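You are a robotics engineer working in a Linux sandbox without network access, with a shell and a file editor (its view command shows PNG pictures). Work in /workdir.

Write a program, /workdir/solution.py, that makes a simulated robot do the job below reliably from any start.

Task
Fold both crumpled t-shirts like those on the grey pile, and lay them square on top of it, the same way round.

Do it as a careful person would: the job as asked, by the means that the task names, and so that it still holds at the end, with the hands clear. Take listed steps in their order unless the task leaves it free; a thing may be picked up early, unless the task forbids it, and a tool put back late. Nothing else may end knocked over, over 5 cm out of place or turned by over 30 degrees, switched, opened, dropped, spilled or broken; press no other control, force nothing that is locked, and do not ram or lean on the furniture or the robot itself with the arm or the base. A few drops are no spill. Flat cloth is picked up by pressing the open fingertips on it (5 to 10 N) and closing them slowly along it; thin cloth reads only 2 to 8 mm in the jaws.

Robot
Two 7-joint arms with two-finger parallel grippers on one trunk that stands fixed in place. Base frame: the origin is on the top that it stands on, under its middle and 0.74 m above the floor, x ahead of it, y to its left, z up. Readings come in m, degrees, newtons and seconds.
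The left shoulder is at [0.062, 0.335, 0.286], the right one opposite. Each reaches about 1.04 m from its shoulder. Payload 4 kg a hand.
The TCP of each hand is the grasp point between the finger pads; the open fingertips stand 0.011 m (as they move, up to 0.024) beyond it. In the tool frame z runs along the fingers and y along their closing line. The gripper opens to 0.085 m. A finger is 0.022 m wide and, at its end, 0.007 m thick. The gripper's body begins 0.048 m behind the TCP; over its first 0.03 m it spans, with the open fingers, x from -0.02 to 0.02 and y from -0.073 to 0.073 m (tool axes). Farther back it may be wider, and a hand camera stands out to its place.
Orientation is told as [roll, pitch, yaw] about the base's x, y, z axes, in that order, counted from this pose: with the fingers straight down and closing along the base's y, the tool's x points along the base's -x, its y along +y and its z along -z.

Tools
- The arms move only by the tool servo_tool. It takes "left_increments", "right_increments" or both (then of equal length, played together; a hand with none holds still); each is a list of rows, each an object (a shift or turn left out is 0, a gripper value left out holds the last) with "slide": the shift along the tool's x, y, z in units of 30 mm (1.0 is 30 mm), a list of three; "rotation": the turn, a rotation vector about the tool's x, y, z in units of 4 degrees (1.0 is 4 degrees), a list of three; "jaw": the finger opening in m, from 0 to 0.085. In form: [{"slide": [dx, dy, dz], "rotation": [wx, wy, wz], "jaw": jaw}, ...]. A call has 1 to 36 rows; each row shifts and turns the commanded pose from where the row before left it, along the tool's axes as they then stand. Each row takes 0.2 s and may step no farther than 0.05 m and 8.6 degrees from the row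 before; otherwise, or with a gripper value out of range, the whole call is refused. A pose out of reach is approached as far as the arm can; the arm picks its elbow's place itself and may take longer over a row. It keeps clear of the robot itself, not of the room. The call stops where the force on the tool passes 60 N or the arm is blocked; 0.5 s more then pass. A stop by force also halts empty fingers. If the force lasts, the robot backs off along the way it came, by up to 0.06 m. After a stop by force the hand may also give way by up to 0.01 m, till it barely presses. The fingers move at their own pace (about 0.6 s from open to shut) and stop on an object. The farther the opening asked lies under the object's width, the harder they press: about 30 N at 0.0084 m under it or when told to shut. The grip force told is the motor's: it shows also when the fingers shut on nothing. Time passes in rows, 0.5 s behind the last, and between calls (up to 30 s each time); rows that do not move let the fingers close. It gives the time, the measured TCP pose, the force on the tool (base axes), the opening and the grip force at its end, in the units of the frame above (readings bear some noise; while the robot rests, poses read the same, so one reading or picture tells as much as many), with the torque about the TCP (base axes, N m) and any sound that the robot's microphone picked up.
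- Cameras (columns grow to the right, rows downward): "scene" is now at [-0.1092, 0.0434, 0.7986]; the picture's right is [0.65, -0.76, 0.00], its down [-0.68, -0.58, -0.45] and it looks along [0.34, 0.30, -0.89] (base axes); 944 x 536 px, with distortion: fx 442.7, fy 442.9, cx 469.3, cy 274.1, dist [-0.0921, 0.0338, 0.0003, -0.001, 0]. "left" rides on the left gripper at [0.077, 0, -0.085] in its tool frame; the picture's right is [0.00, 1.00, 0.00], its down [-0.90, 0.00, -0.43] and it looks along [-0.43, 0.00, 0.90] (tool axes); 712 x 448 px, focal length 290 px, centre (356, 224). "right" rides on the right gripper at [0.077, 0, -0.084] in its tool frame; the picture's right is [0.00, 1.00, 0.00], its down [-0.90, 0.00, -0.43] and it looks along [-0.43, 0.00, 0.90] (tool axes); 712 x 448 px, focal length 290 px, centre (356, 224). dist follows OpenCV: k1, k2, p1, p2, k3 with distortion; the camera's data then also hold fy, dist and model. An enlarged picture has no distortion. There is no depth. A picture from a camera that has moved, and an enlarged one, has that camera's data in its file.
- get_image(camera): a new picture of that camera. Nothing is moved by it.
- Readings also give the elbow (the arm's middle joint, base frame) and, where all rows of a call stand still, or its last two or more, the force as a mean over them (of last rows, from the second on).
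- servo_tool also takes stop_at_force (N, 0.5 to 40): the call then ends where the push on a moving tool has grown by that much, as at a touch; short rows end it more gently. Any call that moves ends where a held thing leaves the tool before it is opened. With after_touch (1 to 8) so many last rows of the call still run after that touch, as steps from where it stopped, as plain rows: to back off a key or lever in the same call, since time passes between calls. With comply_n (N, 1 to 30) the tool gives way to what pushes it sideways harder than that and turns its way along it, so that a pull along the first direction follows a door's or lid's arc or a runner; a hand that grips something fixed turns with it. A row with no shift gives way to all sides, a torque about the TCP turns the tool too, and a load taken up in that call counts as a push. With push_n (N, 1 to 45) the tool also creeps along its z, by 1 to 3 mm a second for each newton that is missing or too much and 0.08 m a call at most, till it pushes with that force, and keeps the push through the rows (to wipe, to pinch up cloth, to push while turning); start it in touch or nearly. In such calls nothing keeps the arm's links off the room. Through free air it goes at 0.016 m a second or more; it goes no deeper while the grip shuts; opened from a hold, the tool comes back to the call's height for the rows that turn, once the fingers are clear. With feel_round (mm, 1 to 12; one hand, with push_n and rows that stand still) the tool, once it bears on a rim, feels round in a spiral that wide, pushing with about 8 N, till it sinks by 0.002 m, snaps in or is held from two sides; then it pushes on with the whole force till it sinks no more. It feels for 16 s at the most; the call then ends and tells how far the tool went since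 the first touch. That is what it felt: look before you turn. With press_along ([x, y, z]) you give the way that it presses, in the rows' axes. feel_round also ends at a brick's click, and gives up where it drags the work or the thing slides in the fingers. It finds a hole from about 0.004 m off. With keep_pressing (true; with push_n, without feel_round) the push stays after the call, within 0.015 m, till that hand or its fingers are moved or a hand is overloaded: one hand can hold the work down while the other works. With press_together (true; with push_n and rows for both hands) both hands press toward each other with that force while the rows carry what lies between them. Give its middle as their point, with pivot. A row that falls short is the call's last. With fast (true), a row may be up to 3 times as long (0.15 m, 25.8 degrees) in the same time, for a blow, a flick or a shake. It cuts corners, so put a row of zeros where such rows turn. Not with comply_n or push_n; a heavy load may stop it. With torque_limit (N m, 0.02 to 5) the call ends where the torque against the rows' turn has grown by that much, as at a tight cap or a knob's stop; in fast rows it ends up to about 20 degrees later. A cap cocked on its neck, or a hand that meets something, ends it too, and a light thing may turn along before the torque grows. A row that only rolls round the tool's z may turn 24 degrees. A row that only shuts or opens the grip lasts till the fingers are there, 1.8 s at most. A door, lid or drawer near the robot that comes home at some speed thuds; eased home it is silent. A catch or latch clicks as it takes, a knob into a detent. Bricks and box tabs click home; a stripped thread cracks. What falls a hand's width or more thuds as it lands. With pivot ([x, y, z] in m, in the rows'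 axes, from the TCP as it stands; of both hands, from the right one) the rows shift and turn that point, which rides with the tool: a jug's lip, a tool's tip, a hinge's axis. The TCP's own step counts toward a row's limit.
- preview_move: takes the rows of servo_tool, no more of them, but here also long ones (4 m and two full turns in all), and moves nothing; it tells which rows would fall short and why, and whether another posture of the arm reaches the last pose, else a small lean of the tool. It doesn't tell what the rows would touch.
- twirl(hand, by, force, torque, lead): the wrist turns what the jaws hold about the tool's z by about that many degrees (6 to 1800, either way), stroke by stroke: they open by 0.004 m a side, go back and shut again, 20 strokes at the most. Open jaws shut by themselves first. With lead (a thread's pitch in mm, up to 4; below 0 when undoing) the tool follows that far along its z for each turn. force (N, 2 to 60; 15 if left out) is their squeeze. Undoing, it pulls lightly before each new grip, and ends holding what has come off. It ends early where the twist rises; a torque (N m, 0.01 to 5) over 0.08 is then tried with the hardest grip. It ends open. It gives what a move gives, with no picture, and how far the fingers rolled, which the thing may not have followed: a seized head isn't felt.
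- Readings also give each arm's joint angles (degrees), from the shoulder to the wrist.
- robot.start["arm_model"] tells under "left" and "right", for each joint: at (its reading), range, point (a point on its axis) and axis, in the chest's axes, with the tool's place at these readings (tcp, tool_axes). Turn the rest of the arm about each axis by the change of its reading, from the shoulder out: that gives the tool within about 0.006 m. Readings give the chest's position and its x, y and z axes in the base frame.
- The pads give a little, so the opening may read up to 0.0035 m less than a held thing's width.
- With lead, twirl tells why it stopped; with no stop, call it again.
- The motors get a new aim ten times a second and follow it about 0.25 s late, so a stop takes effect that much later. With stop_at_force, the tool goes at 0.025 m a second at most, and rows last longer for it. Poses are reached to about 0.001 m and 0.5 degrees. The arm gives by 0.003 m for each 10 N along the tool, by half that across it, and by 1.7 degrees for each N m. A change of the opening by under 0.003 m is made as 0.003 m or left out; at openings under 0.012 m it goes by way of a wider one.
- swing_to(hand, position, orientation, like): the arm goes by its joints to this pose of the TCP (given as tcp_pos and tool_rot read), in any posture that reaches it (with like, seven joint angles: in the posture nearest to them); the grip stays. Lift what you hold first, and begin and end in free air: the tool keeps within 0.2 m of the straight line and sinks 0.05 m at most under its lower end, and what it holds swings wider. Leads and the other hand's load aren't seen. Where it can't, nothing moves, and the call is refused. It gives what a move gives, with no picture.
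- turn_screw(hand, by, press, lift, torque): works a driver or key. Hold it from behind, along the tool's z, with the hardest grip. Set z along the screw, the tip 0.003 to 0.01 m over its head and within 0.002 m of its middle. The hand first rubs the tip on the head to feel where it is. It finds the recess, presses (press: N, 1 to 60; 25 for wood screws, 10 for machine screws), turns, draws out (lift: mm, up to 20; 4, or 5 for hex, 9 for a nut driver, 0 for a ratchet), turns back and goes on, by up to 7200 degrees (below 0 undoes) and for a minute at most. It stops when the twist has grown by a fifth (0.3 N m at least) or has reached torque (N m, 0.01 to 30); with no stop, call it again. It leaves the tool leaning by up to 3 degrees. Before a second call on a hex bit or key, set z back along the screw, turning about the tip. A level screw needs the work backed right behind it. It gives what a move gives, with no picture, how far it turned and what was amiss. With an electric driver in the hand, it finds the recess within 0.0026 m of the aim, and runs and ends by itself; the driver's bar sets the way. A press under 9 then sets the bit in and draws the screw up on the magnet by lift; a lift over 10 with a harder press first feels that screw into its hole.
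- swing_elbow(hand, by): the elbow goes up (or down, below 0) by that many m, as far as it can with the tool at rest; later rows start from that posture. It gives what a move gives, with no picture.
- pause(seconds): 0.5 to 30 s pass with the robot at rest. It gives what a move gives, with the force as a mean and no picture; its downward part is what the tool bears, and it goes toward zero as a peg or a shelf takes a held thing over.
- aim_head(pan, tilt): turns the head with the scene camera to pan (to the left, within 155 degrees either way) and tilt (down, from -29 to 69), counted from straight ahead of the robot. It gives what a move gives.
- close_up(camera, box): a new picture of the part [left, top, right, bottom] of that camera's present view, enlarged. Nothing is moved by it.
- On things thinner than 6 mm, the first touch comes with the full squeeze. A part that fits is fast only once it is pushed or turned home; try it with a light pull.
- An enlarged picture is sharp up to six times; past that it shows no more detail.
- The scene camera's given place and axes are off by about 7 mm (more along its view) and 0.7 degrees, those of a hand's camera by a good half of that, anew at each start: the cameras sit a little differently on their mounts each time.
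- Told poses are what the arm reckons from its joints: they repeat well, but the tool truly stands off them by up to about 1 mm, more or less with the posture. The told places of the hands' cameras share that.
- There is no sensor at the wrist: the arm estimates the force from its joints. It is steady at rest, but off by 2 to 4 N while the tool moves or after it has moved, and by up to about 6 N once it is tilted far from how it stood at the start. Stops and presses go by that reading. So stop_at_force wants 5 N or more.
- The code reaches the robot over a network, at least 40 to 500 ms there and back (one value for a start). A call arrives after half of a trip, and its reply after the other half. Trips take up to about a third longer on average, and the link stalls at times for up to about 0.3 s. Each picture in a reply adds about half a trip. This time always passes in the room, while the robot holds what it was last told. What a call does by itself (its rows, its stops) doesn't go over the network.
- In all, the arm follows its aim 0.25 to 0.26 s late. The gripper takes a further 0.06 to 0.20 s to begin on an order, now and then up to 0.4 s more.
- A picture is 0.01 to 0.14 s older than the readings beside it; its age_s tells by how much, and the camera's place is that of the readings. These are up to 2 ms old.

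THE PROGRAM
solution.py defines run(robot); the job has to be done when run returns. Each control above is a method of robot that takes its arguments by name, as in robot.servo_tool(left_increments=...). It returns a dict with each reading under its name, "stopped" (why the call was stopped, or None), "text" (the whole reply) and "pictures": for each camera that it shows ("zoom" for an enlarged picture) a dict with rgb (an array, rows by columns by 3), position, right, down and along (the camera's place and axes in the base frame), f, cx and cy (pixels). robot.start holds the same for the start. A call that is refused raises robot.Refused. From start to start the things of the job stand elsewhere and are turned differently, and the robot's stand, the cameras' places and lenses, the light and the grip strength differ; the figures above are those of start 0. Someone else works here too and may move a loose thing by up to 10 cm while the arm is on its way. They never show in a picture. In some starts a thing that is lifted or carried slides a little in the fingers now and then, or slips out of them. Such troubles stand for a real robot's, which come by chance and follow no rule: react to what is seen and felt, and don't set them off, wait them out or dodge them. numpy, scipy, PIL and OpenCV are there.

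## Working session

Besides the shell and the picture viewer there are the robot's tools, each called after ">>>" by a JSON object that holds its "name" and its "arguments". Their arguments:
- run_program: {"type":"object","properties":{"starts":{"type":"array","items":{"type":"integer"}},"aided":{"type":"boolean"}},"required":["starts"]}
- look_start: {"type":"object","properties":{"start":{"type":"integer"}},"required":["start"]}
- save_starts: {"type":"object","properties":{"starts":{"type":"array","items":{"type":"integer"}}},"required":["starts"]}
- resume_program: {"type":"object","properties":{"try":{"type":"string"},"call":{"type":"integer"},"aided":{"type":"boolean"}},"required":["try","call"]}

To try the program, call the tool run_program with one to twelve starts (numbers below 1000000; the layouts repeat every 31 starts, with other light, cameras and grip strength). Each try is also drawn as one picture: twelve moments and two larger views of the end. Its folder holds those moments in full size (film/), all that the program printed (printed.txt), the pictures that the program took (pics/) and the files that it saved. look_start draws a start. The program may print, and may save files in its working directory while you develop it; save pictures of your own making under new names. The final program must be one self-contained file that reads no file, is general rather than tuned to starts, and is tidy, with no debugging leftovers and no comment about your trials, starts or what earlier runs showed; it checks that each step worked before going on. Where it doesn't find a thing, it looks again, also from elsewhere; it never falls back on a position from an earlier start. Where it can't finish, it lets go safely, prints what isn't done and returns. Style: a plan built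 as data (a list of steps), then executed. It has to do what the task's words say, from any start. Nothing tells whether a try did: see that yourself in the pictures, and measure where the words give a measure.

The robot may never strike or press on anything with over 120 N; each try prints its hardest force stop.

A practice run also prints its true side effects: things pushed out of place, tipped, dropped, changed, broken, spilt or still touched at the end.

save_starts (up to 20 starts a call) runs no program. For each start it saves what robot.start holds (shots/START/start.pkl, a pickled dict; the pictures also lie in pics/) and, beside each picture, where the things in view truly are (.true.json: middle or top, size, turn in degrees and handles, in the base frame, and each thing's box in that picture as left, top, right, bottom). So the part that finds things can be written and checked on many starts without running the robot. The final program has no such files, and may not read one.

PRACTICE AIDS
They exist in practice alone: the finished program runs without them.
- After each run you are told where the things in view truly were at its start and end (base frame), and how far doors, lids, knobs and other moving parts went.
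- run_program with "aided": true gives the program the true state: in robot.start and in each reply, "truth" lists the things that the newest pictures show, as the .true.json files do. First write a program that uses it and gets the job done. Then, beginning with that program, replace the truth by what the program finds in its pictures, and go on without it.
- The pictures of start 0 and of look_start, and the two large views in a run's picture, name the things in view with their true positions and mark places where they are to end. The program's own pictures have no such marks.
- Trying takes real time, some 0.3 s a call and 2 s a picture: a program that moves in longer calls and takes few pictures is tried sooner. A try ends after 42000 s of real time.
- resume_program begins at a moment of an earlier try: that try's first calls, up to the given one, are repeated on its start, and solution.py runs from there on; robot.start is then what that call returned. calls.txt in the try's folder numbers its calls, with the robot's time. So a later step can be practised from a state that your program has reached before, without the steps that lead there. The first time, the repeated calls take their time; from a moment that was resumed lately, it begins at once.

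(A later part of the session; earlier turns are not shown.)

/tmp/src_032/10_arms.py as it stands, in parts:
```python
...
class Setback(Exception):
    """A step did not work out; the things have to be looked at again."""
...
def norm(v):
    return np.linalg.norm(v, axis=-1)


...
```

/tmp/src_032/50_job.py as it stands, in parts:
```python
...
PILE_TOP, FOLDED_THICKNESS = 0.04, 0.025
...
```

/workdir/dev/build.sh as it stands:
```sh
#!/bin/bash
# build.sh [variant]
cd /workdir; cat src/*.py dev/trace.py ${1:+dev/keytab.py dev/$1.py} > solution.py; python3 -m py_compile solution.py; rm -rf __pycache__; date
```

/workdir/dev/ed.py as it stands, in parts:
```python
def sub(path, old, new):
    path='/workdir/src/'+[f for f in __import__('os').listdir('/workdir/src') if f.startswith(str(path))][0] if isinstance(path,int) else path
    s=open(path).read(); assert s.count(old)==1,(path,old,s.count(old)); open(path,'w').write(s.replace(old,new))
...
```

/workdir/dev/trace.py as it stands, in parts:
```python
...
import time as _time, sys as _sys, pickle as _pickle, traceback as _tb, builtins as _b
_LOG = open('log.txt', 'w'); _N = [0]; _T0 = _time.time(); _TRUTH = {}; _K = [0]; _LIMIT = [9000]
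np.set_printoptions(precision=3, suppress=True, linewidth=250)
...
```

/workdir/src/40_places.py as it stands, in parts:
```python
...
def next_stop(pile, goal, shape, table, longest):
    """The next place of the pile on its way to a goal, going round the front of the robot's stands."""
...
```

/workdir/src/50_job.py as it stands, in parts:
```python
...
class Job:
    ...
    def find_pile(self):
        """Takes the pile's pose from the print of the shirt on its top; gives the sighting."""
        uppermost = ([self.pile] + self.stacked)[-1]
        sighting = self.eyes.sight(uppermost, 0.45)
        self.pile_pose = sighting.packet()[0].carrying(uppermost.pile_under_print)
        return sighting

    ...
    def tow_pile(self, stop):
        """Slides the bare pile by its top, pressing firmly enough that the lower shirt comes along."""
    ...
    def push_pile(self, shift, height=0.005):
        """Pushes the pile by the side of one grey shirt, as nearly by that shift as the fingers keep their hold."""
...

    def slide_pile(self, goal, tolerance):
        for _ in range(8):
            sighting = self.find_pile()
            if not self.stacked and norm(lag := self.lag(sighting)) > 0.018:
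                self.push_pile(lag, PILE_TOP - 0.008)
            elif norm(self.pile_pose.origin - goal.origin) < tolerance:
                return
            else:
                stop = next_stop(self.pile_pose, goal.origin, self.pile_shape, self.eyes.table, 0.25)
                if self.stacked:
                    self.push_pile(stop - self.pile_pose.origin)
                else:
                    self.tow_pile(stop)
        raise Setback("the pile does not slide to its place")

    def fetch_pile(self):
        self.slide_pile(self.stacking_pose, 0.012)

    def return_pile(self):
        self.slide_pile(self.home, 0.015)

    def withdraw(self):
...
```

```bash
cd /workdir && cat src/30_moves.py src/35_eyes.py src/40_places.py
```

```text
# ------------------------------------------------------------------ paths for the hands

PRESSED, HOVER, HAUL_HEIGHT, TRAIL_LENGTH = -0.0015, 0.16, 0.6, 0.5
HUB = np.array([0.38, 0.0])
HEM_BITE, HEM_INSET = 0.013, 0.026


def with_hover(keys):
    """Adds the places in free air from which a path begins and at which it ends."""
    first, last = (key.moved(HOVER * UP, level=0, firm=0, speed=0.2) for key in (keys[0], keys[-1]))
    return [first] + keys + [last]


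def pair_ways(grips, closings, stages):
    """Ways for two hands to take cloth at two points and carry it through stages.

    A stage is (middle of the grips, how far they have turned or None for a turn at ease, height, speed).
    """
    middle, half, line = np.mean(grips, 0), norm(grips[1] - grips[0]) / 2, bearing(grips[1] - grips[0])
    for hands, at_ease in ((("right", "left"), 90), (("left", "right"), -90)):
        between = (wrap(line - at_ease) + wrap(line + stages[-1][1] - at_ease)) / 4
        poses = [np.array([*place, at_ease + (between if turn is None else wrap(line + turn - at_ease)), z, speed])
                 for place, turn, z, speed in [(middle, 0, PRESSED, 0.2)] + stages]
        if max(abs(pose[2] - at_ease) for pose in poses) > 125:
            continue
        dense = poses[:1]
        for start, end in zip(poses, poses[1:]):
            count = int(abs(end[2] - start[2]) // 30) + 1
            dense += [np.r_[pose[:4], end[4]] for pose in np.linspace(start, end, count + 1)[1:]]
        yield {hand: with_hover([Key(at(pose[:2] + side * half * heading(pose[2]), pose[3]),
                                     closing + pose[2] - dense[0][2], 1.0 if i == 0 else 0.3 * (pose[3] < 0.02), pose[4])
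                                 for i, pose in enumerate(dense)]) for hand, side, closing in zip(hands, (-1, 1), closings)}


def lay_ways(held, grips, goal, descent, splay):
    """Lifts cloth by its edge (frame 'held') till it hangs free, and trails it out into 'goal'.

    The descent is rows of (distance before the end, height, speed); the closing lines point inward by the splay.
    """
    middle, top = np.mean(grips, 0), descent[0][1]
    stages = [(0.6 * middle + 0.4 * HUB, 0, 0.22, 0.25), (HUB, None, top, 0.25)]
    stages += [(goal.place(held.local(middle) + (before, 0)), goal.collar - held.collar, z, speed)
               for before, z, speed in descent]
    return pair_ways(grips, held.collar - splay * np.sign(held.local(grips)[:, 1]), stages)


def hem_ways(held, half, goal):
    """Hangs a shirt by the corners of its hem and lays it flat."""
    descent = [(0.425, 0.478, 0.22), (0.425, 0.438, 0.04), (0.355, 0.378, 0.15), (0.107, 0.11, 0.22),
               (0.027, 0.03, 0.15), (0, 0.008, 0.1)]
    return lay_ways(held, held.place(mirrored([(HEM_BITE, half - HEM_INSET)])), goal, descent, 90)


def ends_ways(held, grips, goal, run):
    """Hangs a shirt by two ends and drags what hangs lowest out straight; what the run has no room for piles up."""
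    spare = SLEEVES_TO_HEM - run
    descent = [(run + 0.13, 0.41, 0.22), (run + 0.08, 0.36, 0.1), (0.125 - spare, 0.11, 0.22), (0, 0.008, 0.15)]
    return [paths for splay in (0, 90) for paths in lay_ways(held, grips, goal, descent, splay)]


def tuck_ways(grips, outward, twist, height=0.14):
    """Lifts a shirt along a fold line till its side hangs, and lays it back over that side."""
    stages = [(np.mean(grips, 0) - outward * inward, 0, z, speed) for inward, z, speed in (
        (0.35 * height, 0.7 * height, 0.15), (height, height + 0.015, 0.15), (0.93 * height, 0.78 * height, 0.12),
        (0.53 * height, 0.32 * height, 0.12), (0.03, 0.025, 0.1), (0.002, 0.013, 0.06))]
    return pair_ways(grips, [bearing(outward) + twist] * 2, stages)


def stack_ways(body, pile, top, shy):
    """Lifts a tucked shirt across its middle and lays it, doubled, on the pile with the hem half under.

    The hands lean apart, which arches the fold and keeps the hanging sides from spreading.
    Where room is short, they stay shy of the pile's collar end by that much.
    """
    grips, drop = body.place(mirrored([(WAIST, WAIST_SPREAD)])), LENGTH - WAIST - 0.02
    stages = [(grips.mean(0), 0, 0.12, 0.15), (grips.mean(0), 0, top + drop + 0.06, 0.2)]
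    for before, z, speed in ((drop + 0.02, drop + 0.06, 0.15), (drop + 0.02, drop + 0.02, 0.05),
                             (drop - 0.02, drop - 0.035, 0.12), (0.06, 0.045, 0.12), (0, 0.02, 0.06)):
        along = before - FOLD_BEHIND_MIDDLE - shy * (0.4 + 0.6 * before / drop)
        stages.append((pile.place((along, 0)), pile.collar - body.collar, top + z, speed))
    for paths in pair_ways(grips, [body.collar] * 2, stages):
        yield {hand: [key.moved(0.006 * (i > 1) * unit(key.tip - paths[other(hand)][i].tip), arch=44)
                      for i, key in enumerate(keys)] for hand, keys in paths.items()}


def haul_route(hand, start, trail, berth):
    """Points from start to a trail's far end, as high as the arm is at ease, round the front of its stand."""
    base, end = SHOULDER[hand][:2], trail.place((TRAIL_LENGTH + 0.08, 0))
    first, last = bearing(start - base), bearing(end - base)
    corners = [start, *(base + berth * heading(np.linspace(first, last, 5 if abs(last - first) > 110 else 2)[1:-1])), end]
    points = np.vstack([start] + [np.linspace(a, b, int(norm(b - a) // 0.16) + 2)[1:]
                                  for a, b in zip(corners, corners[1:])]) - base
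    radii = np.maximum(norm(points), berth)
    return np.c_[base + unit(points) * radii[:, None],
                 np.interp(radii, (0.2, 0.31, 0.55, 0.8), (0.3, HAUL_HEIGHT, HAUL_HEIGHT, 0.38))]


def trail_keys(hand, start, route, trail):
    """From a key on, lifts cloth till it hangs free, lands its low end and trails the rest out."""
    base = SHOULDER[hand][:2]
    tips = [at((start.tip + route[0]) / 2, max(0.25, start.tip[2])), *route, at(route[-1], min(0.52, route[-1, 2])),
            at(trail.place((0.1, 0)), 0.06), at(trail.origin, 0.012)]
    return [Key(tip, start.closing + 0.7 * (bearing(tip[:2] - base) - bearing(start.tip[:2] - base)),
                0.3 * (tip[2] < 0.02), 0.24) for tip in tips]


def haul_ways(hand, grip, closing, route, trail):
    start = Key(grip + PRESSED * UP, closing, 1.0)
    yield {hand: with_hover([start] + trail_keys(hand, start, route, trail))}


def tow_ways(start, end, top):
    """Rests the open fingertips on the pile and slides it along."""
    for hand in HANDS:
        out = (start + end) / 2 - SHOULDER[hand][:2]
        for lean in (-48, -42, -36, -30, -15, 0, 15, 30):
            keys = [Key(at(spot, top), bearing(out) - 90, speed=0.06, lean=lean * unit(out), firm=3)
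                    for spot in (start, end)]
            yield {hand: with_hover(keys)}


def push_ways(start, end, inward, height):
    """Pushes the pile on its side with the open fingertips, the hand leaning away from it."""
    keys = [Key(at(spot, height), bearing(inward) + 90, 0.25, 0.08, -30 * inward, 0.2)
            for spot in np.linspace(start, end, 3)]
    return ({hand: with_hover([keys[0].moved(at(-0.045 * inward, 0))] + keys + [keys[-1].moved(at(-0.045 * inward, 0))])}
            for hand in HANDS)


# ------------------------------------------------------------------ looking

CAMERA_ON_HAND = np.array([0.077, 0, -0.108])
# Turns the hand so that what it pointed at lies in the middle of what the fingers leave free of the picture.
AIM_CAMERA = Rotation.from_euler("y", 10.4, degrees=True).as_matrix()


@dataclass(eq=False)
class Garment:
    """A shirt or the pile, as last seen and handled."""
    name: str
    tint: np.ndarray
    middle: np.ndarray
    height: float
    footprint: np.ndarray = None
    let_go_at: np.ndarray = None
    doubted_at: np.ndarray = None     # where it lay when it last seemed to have been moved
    pile_under_print: Frame = None    # where the pile stands, counted from this garment's print on its top
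    moves: list = field(default_factory=list)
    tucked: list = field(default_factory=list)
    misses: int = 0


class Eyes:
    """Finds the table and the garments with the head's and the hands' cameras."""

    def __init__(self, arms):
        self.arms, self.table = arms, None

    def view(self, camera):
        return View(self.arms.call("get_image", camera=camera)["pictures"][camera], camera, self.arms, self.table)

    def sweep_head(self):
        for pan in (120, -120, -50, 50, 0):
            self.arms.call("aim_head", pan=pan, tilt=69 if abs(pan) > 90 else 62)
            yield self.view("scene").chart((0, 0), 1.5, 0.005)

    def sweep_hands(self, spots):
        for spot in spots:
            if self.table.margin(spot) > 0:
                yield self.look_down(at(spot, 0), 0.6).chart(spot, 0.7, 0.005)

    def look_round(self):
        """Looks with the head, then with the hands where the arms hide the table; gives what each look shows."""
        for sweep in (self.sweep_head(), self.sweep_hands([(0.25, 0.62), (0.25, -0.62), (0.55, 0.35)]),
                      self.sweep_hands([(0.25, 0), (-0.15, 0.65), (-0.15, -0.65), (0.65, 0.65)]), self.sweep_head()):
            charts = list(sweep)
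            self.table = self.table or find_table(charts)
            yield sorted((thing for chart in charts for thing in find_things(chart, self.table)),
                         key=lambda thing: -thing[2])

    def look_down(self, target, distance):
        """A view from a hand's camera, as nearly from straight above the target as an arm can get."""
        leans = np.vstack([np.zeros((1, 2))] + [tilt * heading(np.arange(0, 360, 30)) for tilt in (8, 16, 26, 38)])
        rolls = np.arange(0, 360, 20)
        leans, rolls = np.repeat(leans, len(rolls), 0), np.tile(rolls, len(leans))
        gaze = tool_axes(rolls, leans)
        axes = gaze @ AIM_CAMERA
        tips = target - distance * gaze[..., 2] - axes @ CAMERA_ON_HAND
        options = []
        for hand in HANDS:
            near, joints, _ = strain(hand, tips, axes, Room(self.table.walls, parked_balls(other(hand))))
            costs = 3 * (near ** 2).sum(1) + (norm(leans) / 12) ** 2 + (joints[:, 6] / 120) ** 4
            options += [(costs[i], hand, i) for i in np.argsort(costs)[:3]]
        for _, hand, i in sorted(options):
            self.arms.park(other(hand))
            self.arms.set_jaws([hand], WIDE_OPEN)
            if self.arms.swing(hand, tips[i], axes[i]) or self.arms.park(hand) and self.arms.swing(hand, tips[i], axes[i]):
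                return self.view(hand)
        return self.view("scene")

    def find_in(self, chart, garment):
        cloth = np.uint8(chart.cloth(garment.tint) & (self.table.margin(chart.places) > -0.03))
        cloth = cv2.morphologyEx(cloth, cv2.MORPH_OPEN, np.ones((3, 3)))
        cloth = cv2.morphologyEx(cloth, cv2.MORPH_CLOSE, cv2.getStructuringElement(cv2.MORPH_ELLIPSE, (11, 11)))
        return next((Sighting(chart, patch, self.table) for patch in chart.patches(cloth)), None)

    def sight_from_above(self, garment, distance):
        """Looks down at a garment, and once more toward any part of it that is out of sight."""
        view = self.look_down(at(garment.middle, 0), distance)
        self.table.refine(view.chart(garment.middle, 0.5, 0.004))
        chart = view.chart(garment.middle, 0.5, 0.002, garment.height)
        sighting = self.find_in(chart, garment)
        if sighting is not None and sighting.hidden.sum() > 3:
            view = self.look_down(at((sighting.middle + 2 * sighting.outline[sighting.hidden].mean(0)) / 3, 0), distance)
            chart.fill_from(view.chart(garment.middle, 0.5, 0.002, garment.height))
            sighting = self.find_in(chart, garment)
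        return sighting

    def sight(self, garment, distance=0.6):
        """How a garment lies now; where it is no longer at its place, it is looked for all round."""
        sighting, rounds = self.sight_from_above(garment, distance), self.look_round()
        while sighting is None:
            things = next(rounds, None)
            if things is None:
                raise Setback(f"{garment.name} is nowhere to be seen")
            for _, garment.middle, _ in [thing for thing in things if same_colour(thing[0], garment.tint)][:2]:
                sighting = sighting or self.sight_from_above(garment, distance)
        garment.middle, garment.footprint = sighting.middle, filled(sighting.outline)
        return sighting

    def still_there(self, hand, garment, sighting):
        """Whether the cloth under a hovering hand lies as it was sighted."""
        below = self.arms.tip(hand)[:2]
        chart = self.view(hand).chart(below, 0.45, 0.003, garment.height, sighting.covers)
        before, now = sighting.covers(chart.places), chart.cloth(garment.tint)
        gone = ndimage.binary_erosion(before & ~now & chart.seen, iterations=5) & ~sighting.on_print(chart.places)
        come = ndimage.binary_erosion(now & ~before, iterations=8)
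        return not (gone | come)[(norm(chart.places - below) < 0.1) & (self.table.margin(chart.places) > 0)].any()


def same_colour(tint, other_tint):
    if tint is None or other_tint is None:
        return tint is other_tint
    return unit(tint) @ unit(other_tint) > 0.7


# ------------------------------------------------------------------ where things go on the table

STANDS, STAND_RADIUS = np.array([[0, 0], SHOULDER["left"][:2], SHOULDER["right"][:2]]), 0.048
BETWEEN_HANDS = np.array([0.3, 0.0])
FLAT_SHIRT = filled(PATTERN)
TUCKED_SHIRT = filled(mirrored([(0.035, FOLD_AT_HEM), (0.35, FOLD_AT_SHOULDER)]))
TRAIL = filled(mirrored([(0, 0.02), (0.15, 0.1), (0.35, 0.1), (TRAIL_LENGTH, 0.03)]))


def grid(low, high, step):
    return np.stack(np.meshgrid(*map(np.arange, low, high, (step, step))), -1).reshape(-1, 2)


def stand_clearance(points):
    return norm(points[:, None] - STANDS).min() - STAND_RADIUS


def shortfall(clearance, wanted, least):
    """The cost of a clearance: nothing where it is as wanted, 4 at the least that will do."""
    return np.inf if clearance < least else (2 * excess(wanted - clearance) / (wanted - least)) ** 2


class Site:
    """The table with what lies on it, to tell where else there is room."""

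    def __init__(self, table, things=(), reserved=()):
        """Things are (footprint, height); reserved are footprints that are to stay free."""
        footprints = [footprint for footprint, _ in things]
        self.table, self.room = table, Room(table.walls)
        self.things = cKDTree(np.vstack(footprints)) if things else None
        self.taken = cKDTree(np.vstack([*footprints, *reserved])) if things else None
        for thing in things:
            self.room = self.room.plus(balls_round(*thing))

    def crowding(self, points, overhang=0.0, berth=0.008):
        """The cost of laying something on those points, by the table's edges, the robot's stands and the things."""
        cost = (shortfall(self.table.margin(points).min(), 0.03, -overhang)
                + shortfall(stand_clearance(points), 0.04, berth))
        if self.taken and cost < np.inf:
            cost += shortfall(self.taken.query(points)[0].min(), 0.07, 0.02)
        return cost

    def hauls(self, hand, grip, trails):
        """Routes to the trails as (cost, route, trail): cloth should hang over the table and brush nothing."""
        for (cost, trail), berth in itertools.product(trails[:200], (0.21, 0.31)):
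            route = haul_route(hand, grip, trail, berth)
            below = route[1:, :2]
            cost += (shortfall(self.table.margin(below).min(), 0.06, -0.1) + shortfall(norm(below).min(), 0.2, 0.08)
                     + shortfall(-norm(np.vstack([below, trail.origin]) - SHOULDER[hand][:2]).max(), -0.6, -0.9)
                     + shortfall(-norm(grip - SHOULDER[hand][:2]), -0.65, -0.95)
                     + shortfall(route[:, 2].max(), HAUL_HEIGHT, 0.45) + shortfall(route[-1, 2], 0.52, 0.36))
            if self.things and (self.things.query(below)[0] < 0.08)[route[1:, 2] < HAUL_HEIGHT - 0.02].any():
                cost += 30
            yield cost, route, trail


def balls_round(footprint, height):
    """Balls that wrap a low thing."""
    middle = footprint.mean(0)
    rim = footprint[((footprint - middle) @ heading(np.arange(0, 360, 45)).T).argmax(0)]
    return np.c_[rim - 0.06 * unit(rim - middle), np.tile((height - 0.05, 0.05), (len(rim), 1))]


def tuck_fits(body, side, grips, site):
    for twist, margin, cost in ((0, 0.014, 0), (90, 0.002, 12)):
        if site.table.margin(grips).min() > margin:
            if fits := feasible_fits(tuck_ways(grips, side * body.across, twist), site.room, cost):
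                return fits
    return []


def stack_fits(body, pile, top, table, shyest=0.024):
    for shy in np.arange(0, shyest + 0.001, 0.012):
        if fits := feasible_fits(stack_ways(body, pile, top, shy), Room(table.walls), 1000 * shy):
            return fits
    return []


def ease(fits):
    """The cost of the best of some fits, more where the cloth has to lie just so for it."""
    return min((fit.cost + 40 * excess(fit.worst - 0.7) for fit in fits), default=np.inf)


def first(item):
    return item[0]


def work_poses(site, collars):
    """Poses in which both hands can lay a shirt flat and tuck its sides, as (cost, cost of laying it so, frame)."""
    def cramped(body):
        tucked = body.place(TUCKED_SHIRT)
        return (site.crowding(body.place(FLAT_SHIRT), 0.2, -0.02) + shortfall(site.table.margin(tucked).min(), 0.05, 0.004)
                + shortfall(stand_clearance(tucked), 0.13, 0.07) + (norm(tucked.mean(0) - HUB) / 0.2) ** 2)

    bodies = [min((Frame((x, y) - LENGTH / 2 * heading(collar), collar) for x in np.arange(0.2, 0.42, 0.005)), key=cramped)
              for collar, y in itertools.product(collars, np.arange(-0.24, 0.25, 0.03))]
    for body in sorted(bodies, key=lambda body: cramped(body) + collars[body.collar])[:60]:
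        cost = cramped(body)
        for side in (-1, 1):
            grips = body.place([(0.035, side * FOLD_AT_HEM), (0.35, side * FOLD_AT_SHOULDER)])
            cost += cost < np.inf and ease(tuck_fits(body, side, grips, site)) / 2
        if cost < np.inf and (fits := feasible_fits(hem_ways(body, HALF_BODY, body), site.room)):
            yield cost, ease(fits) / 2, body


def stacking_place(table, home, shape, top):
    """Where the pile is to stand for both hands to reach it, and the poses of a flat shirt that go with that."""
    site, (front, along) = Site(table), table.normals[:2]

    def stacking(body, pile):
        return ease(stack_fits(body, pile, top, table, 0.012))

    def at_hub(collar):
        return Frame(HUB - WAIST * heading(collar), collar)

    turning = {collar: stacking(at_hub(collar), Frame(HUB + 0.35 * along, home.collar)) for collar in range(0, 360, 15)}
    easy = min(turning, key=turning.get)
    farthest = min(HUB @ along + 0.55, home.origin @ along + 0.05)
    piles = [Frame(front * (table.offsets[0] - inside) + along * (farthest - nearer), home.collar)
             for inside in (0.095, 0.05, 0.07, 0.13, 0.18) for nearer in np.arange(0, 0.2, 0.025)]
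    poses = list(work_poses(Site(table, [(piles[0].place(shape), top)]), turning))
    options = []
    for pile in [home] + piles:
        outline = cKDTree(pile.place(shape))
        beside = [(cost + shortfall(outline.query(body.place(FLAT_SHIRT))[0].min(), 0.09, 0.025), lay, body)
                  for cost, lay, body in poses]
        beside = sorted((pose for pose in beside if pose[0] < np.inf),
                        key=lambda pose: pose[0] + pose[1] + turning[pose[2].collar])
        cost = site.crowding(pile.place(shape), 0.07) + 4 * (pile is not home) + 5 * norm(pile.origin - home.origin)
        if beside and cost < np.inf:
            costs = ([cost + lay for cost, lay, _ in beside] + [25] * 3)[:4]
            options.append((cost + (costs[0] + np.mean(costs) + stacking(at_hub(easy), pile)) / 2, pile, beside[:10]))
    for _, pile, beside in sorted(options, key=first)[:8]:
        beside = [(cost + stacking(body, pile) / 2, body) for cost, _, body in beside]
        least = min(map(first, beside))
        if least < np.inf:
            return pile, [(cost - least, body) for cost, body in beside if cost < np.inf]
    raise Setback("there is no room to fold a shirt within reach of both hands")


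def unfolding_poses(site):
    """Where to trail out a shirt held by its sleeves: (cost, frame on the held line, length there is room for)."""
    for run, collar in itertools.product((SLEEVES_TO_HEM, 0.3, 0.26, 0.22), range(-120, 121, 15)):
        shape = filled(mirrored([(0, 0.215), (0.06, 0.215), (0.1, HALF_BODY), (run - 0.03, HALF_BODY)]))
        goals = [Frame(middle - run / 2 * heading(collar), collar) for middle in grid((0.17, -0.26), (0.42, 0.3), 0.0125)]
        costs = np.array([site.crowding(goal.place(shape)) + (norm(goal.place((run / 2, 0)) - HUB) / 0.2) ** 2
                          + shortfall(goal.origin[0], 0.16, 0.07) for goal in goals])
        origins = np.array([goal.origin for goal in goals])
        for _ in range(2):
            cost, goal = costs.min() + 40 * (SLEEVES_TO_HEM - run), goals[costs.argmin()]
            costs[norm(origins - goal.origin) < 0.05] = np.inf
            yield cost, goal, run


def trail_poses(site, middles, step, preference):
    """Where a shirt can be trailed out, as (cost, frame from the hand's end on), the best first."""
    poses = []
    for middle, collar in itertools.product(middles, range(0, 360, step)):
        frame = Frame(middle - TRAIL_LENGTH / 2 * heading(collar), collar)
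        poses.append((site.crowding(frame.place(TRAIL), 0.01) + preference(middle, collar), frame))
    return sorted((pose for pose in poses if pose[0] < np.inf), key=lambda pose: pose[0])


def trails_between_hands(site):
    return trail_poses(site, grid((0.17, -0.24), (0.4, 0.25), 0.04), 15,
                       lambda middle, collar: (norm(middle - BETWEEN_HANDS) / 0.15) ** 2 + (wrap(collar - 90, 180) / 35) ** 2)


def trails_aside(site, start):
    middles = grid((-0.4, -0.96), (0.8, 1), 0.06)
    return trail_poses(site, middles[np.abs(middles[:, 1]) > 0.45], 45,
                       lambda middle, _: ((norm(middle - STANDS[1:]).min() - 0.42) / 0.1) ** 2 + 2 * norm(middle - start))


def next_stop(pile, goal, shape, table, longest):
    """The next place of the pile on its way to a goal, going round the front of the robot's stands."""
    way = goal - pile.origin
    stop = pile.origin + way / np.ceil(norm(way) / longest)
    outline = pile.place(shape) - pile.origin
    least = min(0.02, stand_clearance(outline + pile.origin), stand_clearance(outline + goal)) - 0.002

    def clear(start, end):
        return all(stand_clearance(outline + spot) >= least for spot in np.linspace(start, end, 30))

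    for out in np.arange(0, 0.2, 0.005):
        spot = stop + out * table.normals[0]
        if clear(pile.origin, spot) and clear(spot, goal) and table.margin(spot) > 0.045:
            return spot
    raise Setback("there is no free way for the pile")
```

```bash
cd /workdir && cat dev/ed.py && cat dev/lg.sh && python3 - <<'EOF'
exec(open('dev/ed.py').read())
sub(50, '''    def slide_pile(self, goal, tolerance):
        for _ in range(8):
            sighting = self.find_pile()
            if not self.stacked and norm(lag := self.lag(sighting)) > 0.018:
                self.push_pile(lag, PILE_TOP - 0.008)
            elif norm(self.pile_pose.origin - goal.origin) < tolerance:
                return
            else:
                stop = next_stop(self.pile_pose, goal.origin, self.pile_shape, self.eyes.table, 0.25)
                if self.stacked:
                    self.push_pile(stop - self.pile_pose.origin)
                else:
                    self.tow_pile(stop)
        raise Setback("the pile does not slide to its place")

    def fetch_pile(self):
        self.slide_pile(self.stacking_pose, 0.012)

    def return_pile(self):
        self.slide_pile(self.home, 0.015)
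''', '''    def slide_pile(self, goal):
        """Brings the pile to a place; less exactly where the arms find no way to nudge it."""
        for _ in range(8):
            lag = self.lag(self.find_pile())
            lagging = not self.stacked and not self.pile.misses and norm(lag) > 0.018
            if not lagging and norm(self.pile_pose.origin - goal.origin) < (0.03 if self.pile.misses else 0.014):
                self.pile.misses = 0
                return
            self.pile.misses += 1
            stop = next_stop(self.pile_pose, goal.origin, self.pile_shape, self.eyes.table, 0.25)
            if lagging:
                self.push_pile(lag, PILE_TOP - 0.008)
            elif self.stacked:
                self.push_pile(stop - self.pile_pose.origin)
            else:
                self.tow_pile(stop)
            self.pile.misses = 0
        raise Setback("the pile does not slide to its place")

    def fetch_pile(self):
        self.slide_pile(self.stacking_pose)

    def return_pile(self):
        self.slide_pile(self.home)
''')
EOF
sed -i 's/_LIMIT = \[9000\]/_LIMIT = [11000]/' dev/trace.py; dev/build.sh
```

```text
def sub(path, old, new):
    path='/workdir/src/'+[f for f in __import__('os').listdir('/workdir/src') if f.startswith(str(path))][0] if isinstance(path,int) else path
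    s=open(path).read(); assert s.count(old)==1,(path,old,s.count(old)); open(path,'w').write(s.replace(old,new))
def between(path, a, b, new):
    path='/workdir/src/'+[f for f in __import__('os').listdir('/workdir/src') if f.startswith(str(path))][0] if isinstance(path,int) else path
    s=open(path).read(); i=s.index(a); j=s.index(b,i+1) if b else len(s); open(path,'w').write(s[:i]+new+s[j:])
#!/bin/bash
cd /workdir; for d in runs/$1; do echo "== ${d#runs/} $(grep -E '^#|Error' $d/log.txt | grep -v 'if t - _T0' | awk '/Not done/{if(n++)next}1' | sed -E "s/\[\('([lr]+)', ([0-9]+)[0-9.]*, ([0-9.]+)\).*/\2/; s/^# *//; s/Setback in '[^']*'//; s/ r[0-9]+ ([a-z_]+ )/ \1/; s/_(sides|pile|aside)//; s/the (first|second) shirt //; s/REFUSED.*/REF/; s/: the sides of.*/SPOILT/; /\^\^|Runtime/d" | cut -c1-${2:-60} | uniq | tr '\n' '|' | cut -c1-${3:-900})"; done
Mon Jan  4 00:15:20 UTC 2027
```

```bash
cd /workdir && grep -n "def slide_pile" -A22 src/50_job.py | head -40 && grep -c "" solution.py && ls runs | tail -5
```

```text
315:    def slide_pile(self, goal):
316-        """Brings the pile to a place; less exactly where the arms find no way to nudge it."""
317-        for _ in range(8):
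318-            lag = self.lag(self.find_pile())
319-            lagging = not self.stacked and not self.pile.misses and norm(lag) > 0.018
320-            if not lagging and norm(self.pile_pose.origin - goal.origin) < (0.03 if self.pile.misses else 0.014):
321-                self.pile.misses = 0
322-                return
323-            self.pile.misses += 1
324-            stop = next_stop(self.pile_pose, goal.origin, self.pile_shape, self.eyes.table, 0.25)
325-            if lagging:
326-                self.push_pile(lag, PILE_TOP - 0.008)
327-            elif self.stacked:
328-                self.push_pile(stop - self.pile_pose.origin)
329-            else:
330-                self.tow_pile(stop)
331-            self.pile.misses = 0
332-        raise Setback("the pile does not slide to its place")
333-
334-    def fetch_pile(self):
335-        self.slide_pile(self.stacking_pose)
336-
337-    def return_pile(self):
1702
033_start36
033_start43
033_start5
033_start67
034_start5
```

>>> {"name": "run_program", "arguments": {"starts": [31,32,37,38,44,59], "aided": true}}

```text
start 31: the program ran to its end; ended at 754 s after 320 calls; force stops 0; side effects: red tee on the floor; picture: runs/035_start31/film.png
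truly, at the start (base frame, m): red t-shirt middle [0.301, -0.028, 0.026], its own corners (two of the hem, then the upper outer ends) [[0.284, -0.02, 0.001], [0.316, -0.079, 0.001], [0.336, -0.116, 0.005], [0.238, 0.049, 0.001]], the middle of its top edge [0.297, -0.143, 0.001], 24% lying open; teal t-shirt middle [0.303, 0.621, 0.026], its own corners (two of the hem, then the upper outer ends) [[0.314, 0.605, 0.001], [0.316, 0.672, 0.001], [0.317, 0.715, 0.005], [0.319, 0.523, 0.001]], the middle of its top edge [0.364, 0.718, 0.001], 24% lying open
truly, at the end (base frame, m): red t-shirt middle [0.324, -0.701, -0.716], its own corners (two of the hem, then the upper outer ends) [[0.384, -0.763, -0.722], [0.32, -0.758, -0.739], [0.334, -0.712, -0.739], [0.365, -0.6, -0.732]], the middle of its top edge [0.222, -0.65, -0.732], 22% lying open; teal t-shirt middle [0.303, 0.621, 0.026], its own corners (two of the hem, then the upper outer ends) [[0.314, 0.605, 0.001], [0.316, 0.672, 0.001], [0.317, 0.715, 0.005], [0.319, 0.523, 0.001]], the middle of its top edge [0.364, 0.718, 0.001], 24% lying open
Not done: make room for the first shirt

start 32: the program ran to its end; ended at 2603 s after 881 calls; force stops 0; side effects: none; picture: runs/035_start32/film.png
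truly, at the start (base frame, m): red t-shirt middle [0.108, -0.145, 0.026], its own corners (two of the hem, then the upper outer ends) [[0.107, -0.126, 0.001], [0.068, -0.181, 0.001], [0.043, -0.215, 0.005], [0.149, -0.055, 0.001]], the middle of its top edge [0.003, -0.191, 0.001], 24% lying open; teal t-shirt middle [0.5, 0.221, 0.026], its own corners (two of the hem, then the upper outer ends) [[0.507, 0.203, 0.001], [0.527, 0.267, 0.001], [0.539, 0.307, 0.005], [0.489, 0.122, 0.001]], the middle of its top edge [0.585, 0.298, 0.001], 24% lying open
truly, at the end (base frame, m): red t-shirt middle [0.733, 0.448, 0.077], its own corners (two of the hem, then the upper outer ends) [[0.657, 0.497, 0.065], [0.727, 0.544, 0.061], [0.677, 0.494, 0.083], [0.693, 0.494, 0.073]], the middle of its top edge [0.658, 0.533, 0.057], 27% lying open; teal t-shirt middle [0.728, 0.445, 0.052], its own corners (two of the hem, then the upper outer ends) [[0.632, 0.461, 0.046], [0.75, 0.521, 0.051], [0.668, 0.488, 0.045], [0.674, 0.45, 0.051]], the middle of its top edge [0.652, 0.527, 0.053], 30% lying open; folded grey t-shirt middle [0.708, 0.449, 0.031], turned 44.0 degrees; folded grey t-shirt middle [0.71, 0.45, 0.01], turned 43.0 degrees

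start 37: the program ran to its end; ended at 3124 s after 920 calls; force stops 0; side effects: tee pile was pushed out of place; picture: runs/035_start37/film.png
truly, at the start (base frame, m): red t-shirt middle [0.176, -0.066, 0.026], its own corners (two of the hem, then the upper outer ends) [[0.157, -0.065, 0.001], [0.205, -0.111, 0.001], [0.236, -0.14, 0.005], [0.092, -0.013, 0.001]], the middle of its top edge [0.207, -0.177, 0.001], 24% lying open; teal t-shirt middle [0.208, 0.45, 0.026], its own corners (two of the hem, then the upper outer ends) [[0.218, 0.434, 0.001], [0.226, 0.5, 0.001], [0.23, 0.542, 0.005], [0.217, 0.351, 0.001]], the middle of its top edge [0.277, 0.542, 0.001], 24% lying open
truly, at the end (base frame, m): red t-shirt middle [-0.204, 0.623, 0.011], its own corners (two of the hem, then the upper outer ends) [[0.03, 0.704, 0.006], [-0.117, 0.78, 0.005], [-0.296, 0.636, 0.001], [-0.147, 0.649, 0.027]], the middle of its top edge [-0.326, 0.489, 0.023], 50% lying open; teal t-shirt middle [0.135, 0.02, 0.014], its own corners (two of the hem, then the upper outer ends) [[0.317, 0.031, 0.005], [0.154, 0.246, 0.002], [0.115, 0.2, 0.03], [0.157, -0.223, 0.007]], the middle of its top edge [0.169, -0.04, 0.008], 49% lying open
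crash

start 38: the program ran to its end; ended at 2553 s after 805 calls; force stops 0; side effects: none; picture: runs/035_start38/film.png
truly, at the start (base frame, m): red t-shirt middle [0.172, -0.002, 0.026], its own corners (two of the hem, then the upper outer ends) [[0.153, 0.001, 0.001], [0.198, -0.048, 0.001], [0.227, -0.079, 0.005], [0.092, 0.057, 0.001]], the middle of its top edge [0.196, -0.114, 0.001], 24% lying open; teal t-shirt middle [0.091, 0.634, 0.026], its own corners (two of the hem, then the upper outer ends) [[0.109, 0.627, 0.001], [0.075, 0.685, 0.001], [0.053, 0.721, 0.005], [0.157, 0.56, 0.001]], the middle of its top edge [0.091, 0.749, 0.001], 24% lying open
truly, at the end (base frame, m): red t-shirt middle [-0.187, 0.804, 0.011], its own corners (two of the hem, then the upper outer ends) [[-0.197, 0.735, 0.018], [-0.355, 0.683, 0.009], [-0.337, 0.677, 0.001], [-0.054, 0.959, 0.019]], the middle of its top edge [-0.196, 0.828, 0.002], 38% lying open; teal t-shirt middle [0.231, 0.03, -0.003], its own corners (two of the hem, then the upper outer ends) [[0.338, 0.256, -0.029], [0.182, 0.253, 0.002], [0.187, -0.053, 0.003], [0.326, -0.073, -0.123]], the middle of its top edge [0.206, -0.165, 0.002], 60% lying open
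crash

start 44: the program ran to its end; ended at 151 s after 52 calls; force stops 0; side effects: none; picture: runs/035_start44/film.png
truly, at the start (base frame, m): red t-shirt middle [0.258, -0.068, 0.026], its own corners (two of the hem, then the upper outer ends) [[0.24, -0.063, 0.001], [0.28, -0.117, 0.001], [0.306, -0.15, 0.005], [0.184, -0.003, 0.001]], the middle of its top edge [0.272, -0.182, 0.001], 24% lying open; teal t-shirt middle [0.182, 0.589, 0.026], its own corners (two of the hem, then the upper outer ends) [[0.194, 0.575, 0.001], [0.192, 0.642, 0.001], [0.19, 0.684, 0.005], [0.204, 0.493, 0.001]], the middle of its top edge [0.237, 0.69, 0.001], 24% lying open; folded grey t-shirt middle [0.229, 0.875, 0.031], turned 91.0 degrees; folded grey t-shirt middle [0.23, 0.883, 0.01], turned 89.0 degrees
truly, at the end (base frame, m): red t-shirt middle [0.258, -0.068, 0.026], its own corners (two of the hem, then the upper outer ends) [[0.24, -0.063, 0.001], [0.28, -0.117, 0.001], [0.306, -0.15, 0.005], [0.184, -0.003, 0.001]], the middle of its top edge [0.272, -0.182, 0.001], 24% lying open; teal t-shirt middle [0.182, 0.589, 0.026], its own corners (two of the hem, then the upper outer ends) [[0.194, 0.575, 0.001], [0.192, 0.642, 0.001], [0.19, 0.684, 0.005], [0.204, 0.493, 0.001]], the middle of its top edge [0.237, 0.69, 0.001], 24% lying open
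Not done: make room for the first shirt

start 59: the program ran to its end; ended at 1437 s after 416 calls; force stops 0; side effects: none; picture: runs/035_start59/film.png
truly, at the start (base frame, m): red t-shirt middle [0.274, -0.689, 0.026], its own corners (two of the hem, then the upper outer ends) [[0.256, -0.686, 0.001], [0.299, -0.737, 0.001], [0.326, -0.769, 0.005], [0.197, -0.628, 0.001]], the middle of its top edge [0.294, -0.803, 0.001], 24% lying open; teal t-shirt middle [0.356, -0.112, 0.026], its own corners (two of the hem, then the upper outer ends) [[0.369, -0.125, 0.001], [0.362, -0.058, 0.001], [0.357, -0.017, 0.005], [0.386, -0.206, 0.001]], the middle of its top edge [0.403, -0.007, 0.001], 24% lying open; folded grey t-shirt middle [0.329, 0.175, 0.031], turned 91.0 degrees; folded grey t-shirt middle [0.33, 0.183, 0.01], turned 89.0 degrees
truly, at the end (base frame, m): red t-shirt middle [0.343, 0.164, 0.079], its own corners (two of the hem, then the upper outer ends) [[0.264, 0.122, 0.068], [0.25, 0.204, 0.065], [0.292, 0.175, 0.073], [0.309, 0.177, 0.091]], the middle of its top edge [0.232, 0.169, 0.058], 28% lying open; teal t-shirt middle [0.345, 0.169, 0.054], its own corners (two of the hem, then the upper outer ends) [[0.264, 0.085, 0.048], [0.281, 0.248, 0.056], [0.304, 0.171, 0.054], [0.29, 0.188, 0.052]], the middle of its top edge [0.237, 0.169, 0.057], 29% lying open; folded grey t-shirt middle [0.34, 0.165, 0.031], turned 91.0 degrees; folded grey t-shirt middle [0.348, 0.171, 0.01], turned 88.0 degrees
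```

```bash
cd /workdir && dev/lg.sh '035*' 70 1800
```

```text
== 035_start31 25 haul 4|70 : is nowhere to be seen|105 : is nowhere to be seen|140 : is nowhere to be seen|175 : is nowhere to be seen|210 : is nowhere to be seen|245 : is nowhere to be seen|280 : is nowhere to be seen|315 : is nowhere to be seen|320 Not done: make room for the first shirt|320 r1008 end|
== 035_start32 19 haul 7|36 haul 1|50 ends 1|66 hem 2|89 tuck 1|107 tuck 0|127 tow 0|143 stack 6|162 ends 3|179 hem 2|200 sleeves 5|217 hem 2|240 tuck 1|258 tuck 0|284 stack 6|301 : does not match the pile's edges|305 haul 2|323 ends 1|343 haul 1|357 ends 2|374 ends 1|391 ends 1|408 haul 1|423 ends 2|440 ends 1|457 ends 1|474 hem 2|495 sleeves 5|REF|518 hem 3|542 tuck 0|562 tuck 0|588 stack 6|605 : does not match the pile's edges|609 haul 2|616 : the fingers did not catch the cloth|622 haul 2|640 ends 1|661 ends 1|678 ends 1|695 haul 1|710 ends 2|726 ends 1|743 hem 2|764 sleeves 5|781 hem 2|804 tuck 1|824 tuck 0|850 stack 6|869 push 0|878 r10118 end|
== 035_start37 20 haul 16|REF|38 haul 4|55 ends 7|71 hem 2|92 sleeves 7|108 hem 3|REF|129 sleeves 8|145 hem 2|164 haul 2|180 ends 7|196 haul 2|212 ends 7|228 hem 2|REF|253 sleeves 7|269 hem 2|288 ends 4|304 ends 6|316 : does not come to lie flat|322 ends 7|338 haul 3|355 ends 8|371 ends 7|387 hem 3|404 sleeves 7|420 hem 2|437 haul 2|453 ends 7|469 haul 2|485 ends 7|501 haul 2|517 ends 7|533 ends 6|549 ends 7|565 haul 2|576 : does not come to lie flat|582 ends 7|598 ends 6|614 haul 2|630 ends 7|646 haul 2|662 ends 8|678 ends 7|694 hem 3|717 tuck 1|733 tuck 0|751 tow 0|767 : cannot be carried from where it lies|773 ends 7|789 ends 6|805 ends 7|821 haul 2|838 ends 7|854 ends 8|870 ends 7|886 haul 3|903 ends 7|919 haul 2|, sighting, fits)|921 r11000 end|
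== 035_start38 19 haul 28|REF|37 haul 5|54 ends 11|70 hem 3|91 sleeves 11|107 hem 3|124 haul 4|140 ends 10|156 haul 4|173 ends 12|189 ends 10|205 hem 3|224 sleeves 10|240 hem 3|257 haul 5|264 : stopped in row 14 (left hand): the held thing left the tool; the|269 haul 8|287 haul 4|304 ends 10|320 ends 9|336 ends 9|352 haul 5|369 ends 11|385 haul 4|402 ends 11|418 hem 3|439 sleeves 13|455 ends 9|471 haul 4|487 haul 4|504 ends 11|520 ends 9|532 : does not come to lie flat|538 hem 3|555 sleeves 11|571 hem 3|588 haul 5|595 : stopped in row 14 (left hand): the held thing left the tool; the|600 haul 8|618 ends 11|634 ends 10|650 hem 3|669 sleeves 15|685 ends 8|701 haul 5|718 ends 10|734 haul 4|751 ends 11|767 hem 3|794 tuck 2|solution.py", line 1337, in carry|806 r11001 end|
== 035_start44 19 : the arms find no way to take the second shirt|23 : the arms find no way to take the second shirt|27 : the arms find no way to take the second shirt|31 : the arms find no way to take the second shirt|35 : the arms find no way to take the second shirt|39 : the arms find no way to take the second shirt|43 : the arms find no way to take the second shirt|47 : the arms find no way to take the second shirt|52 Not done: make room for the first shirt|52 r194 end|
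== 035_start59 23 haul 4|37 ends 2|53 hem 4|74 sleeves 10|91 hem 6|REF|94 : the arms find no way to make the move|98 hem 6|REF|101 : the arms find no way to make the move|105 ends 6|124 hem 4|148 tuck 1|164 tuck 0|182 tow 0|196 stack 7|215 haul 5|230 ends 2|248 hem 4|269 sleeves 11|286 hem 7|REF|289 : the arms find no way to make the move|293 hem 7|REF|296 : the arms find no way to make the move|300 ends 7|317 hem 5|340 tuck 0|356 tuck 0|378 stack 8|397 push 0|405 push 0|413 r4804 end|
```

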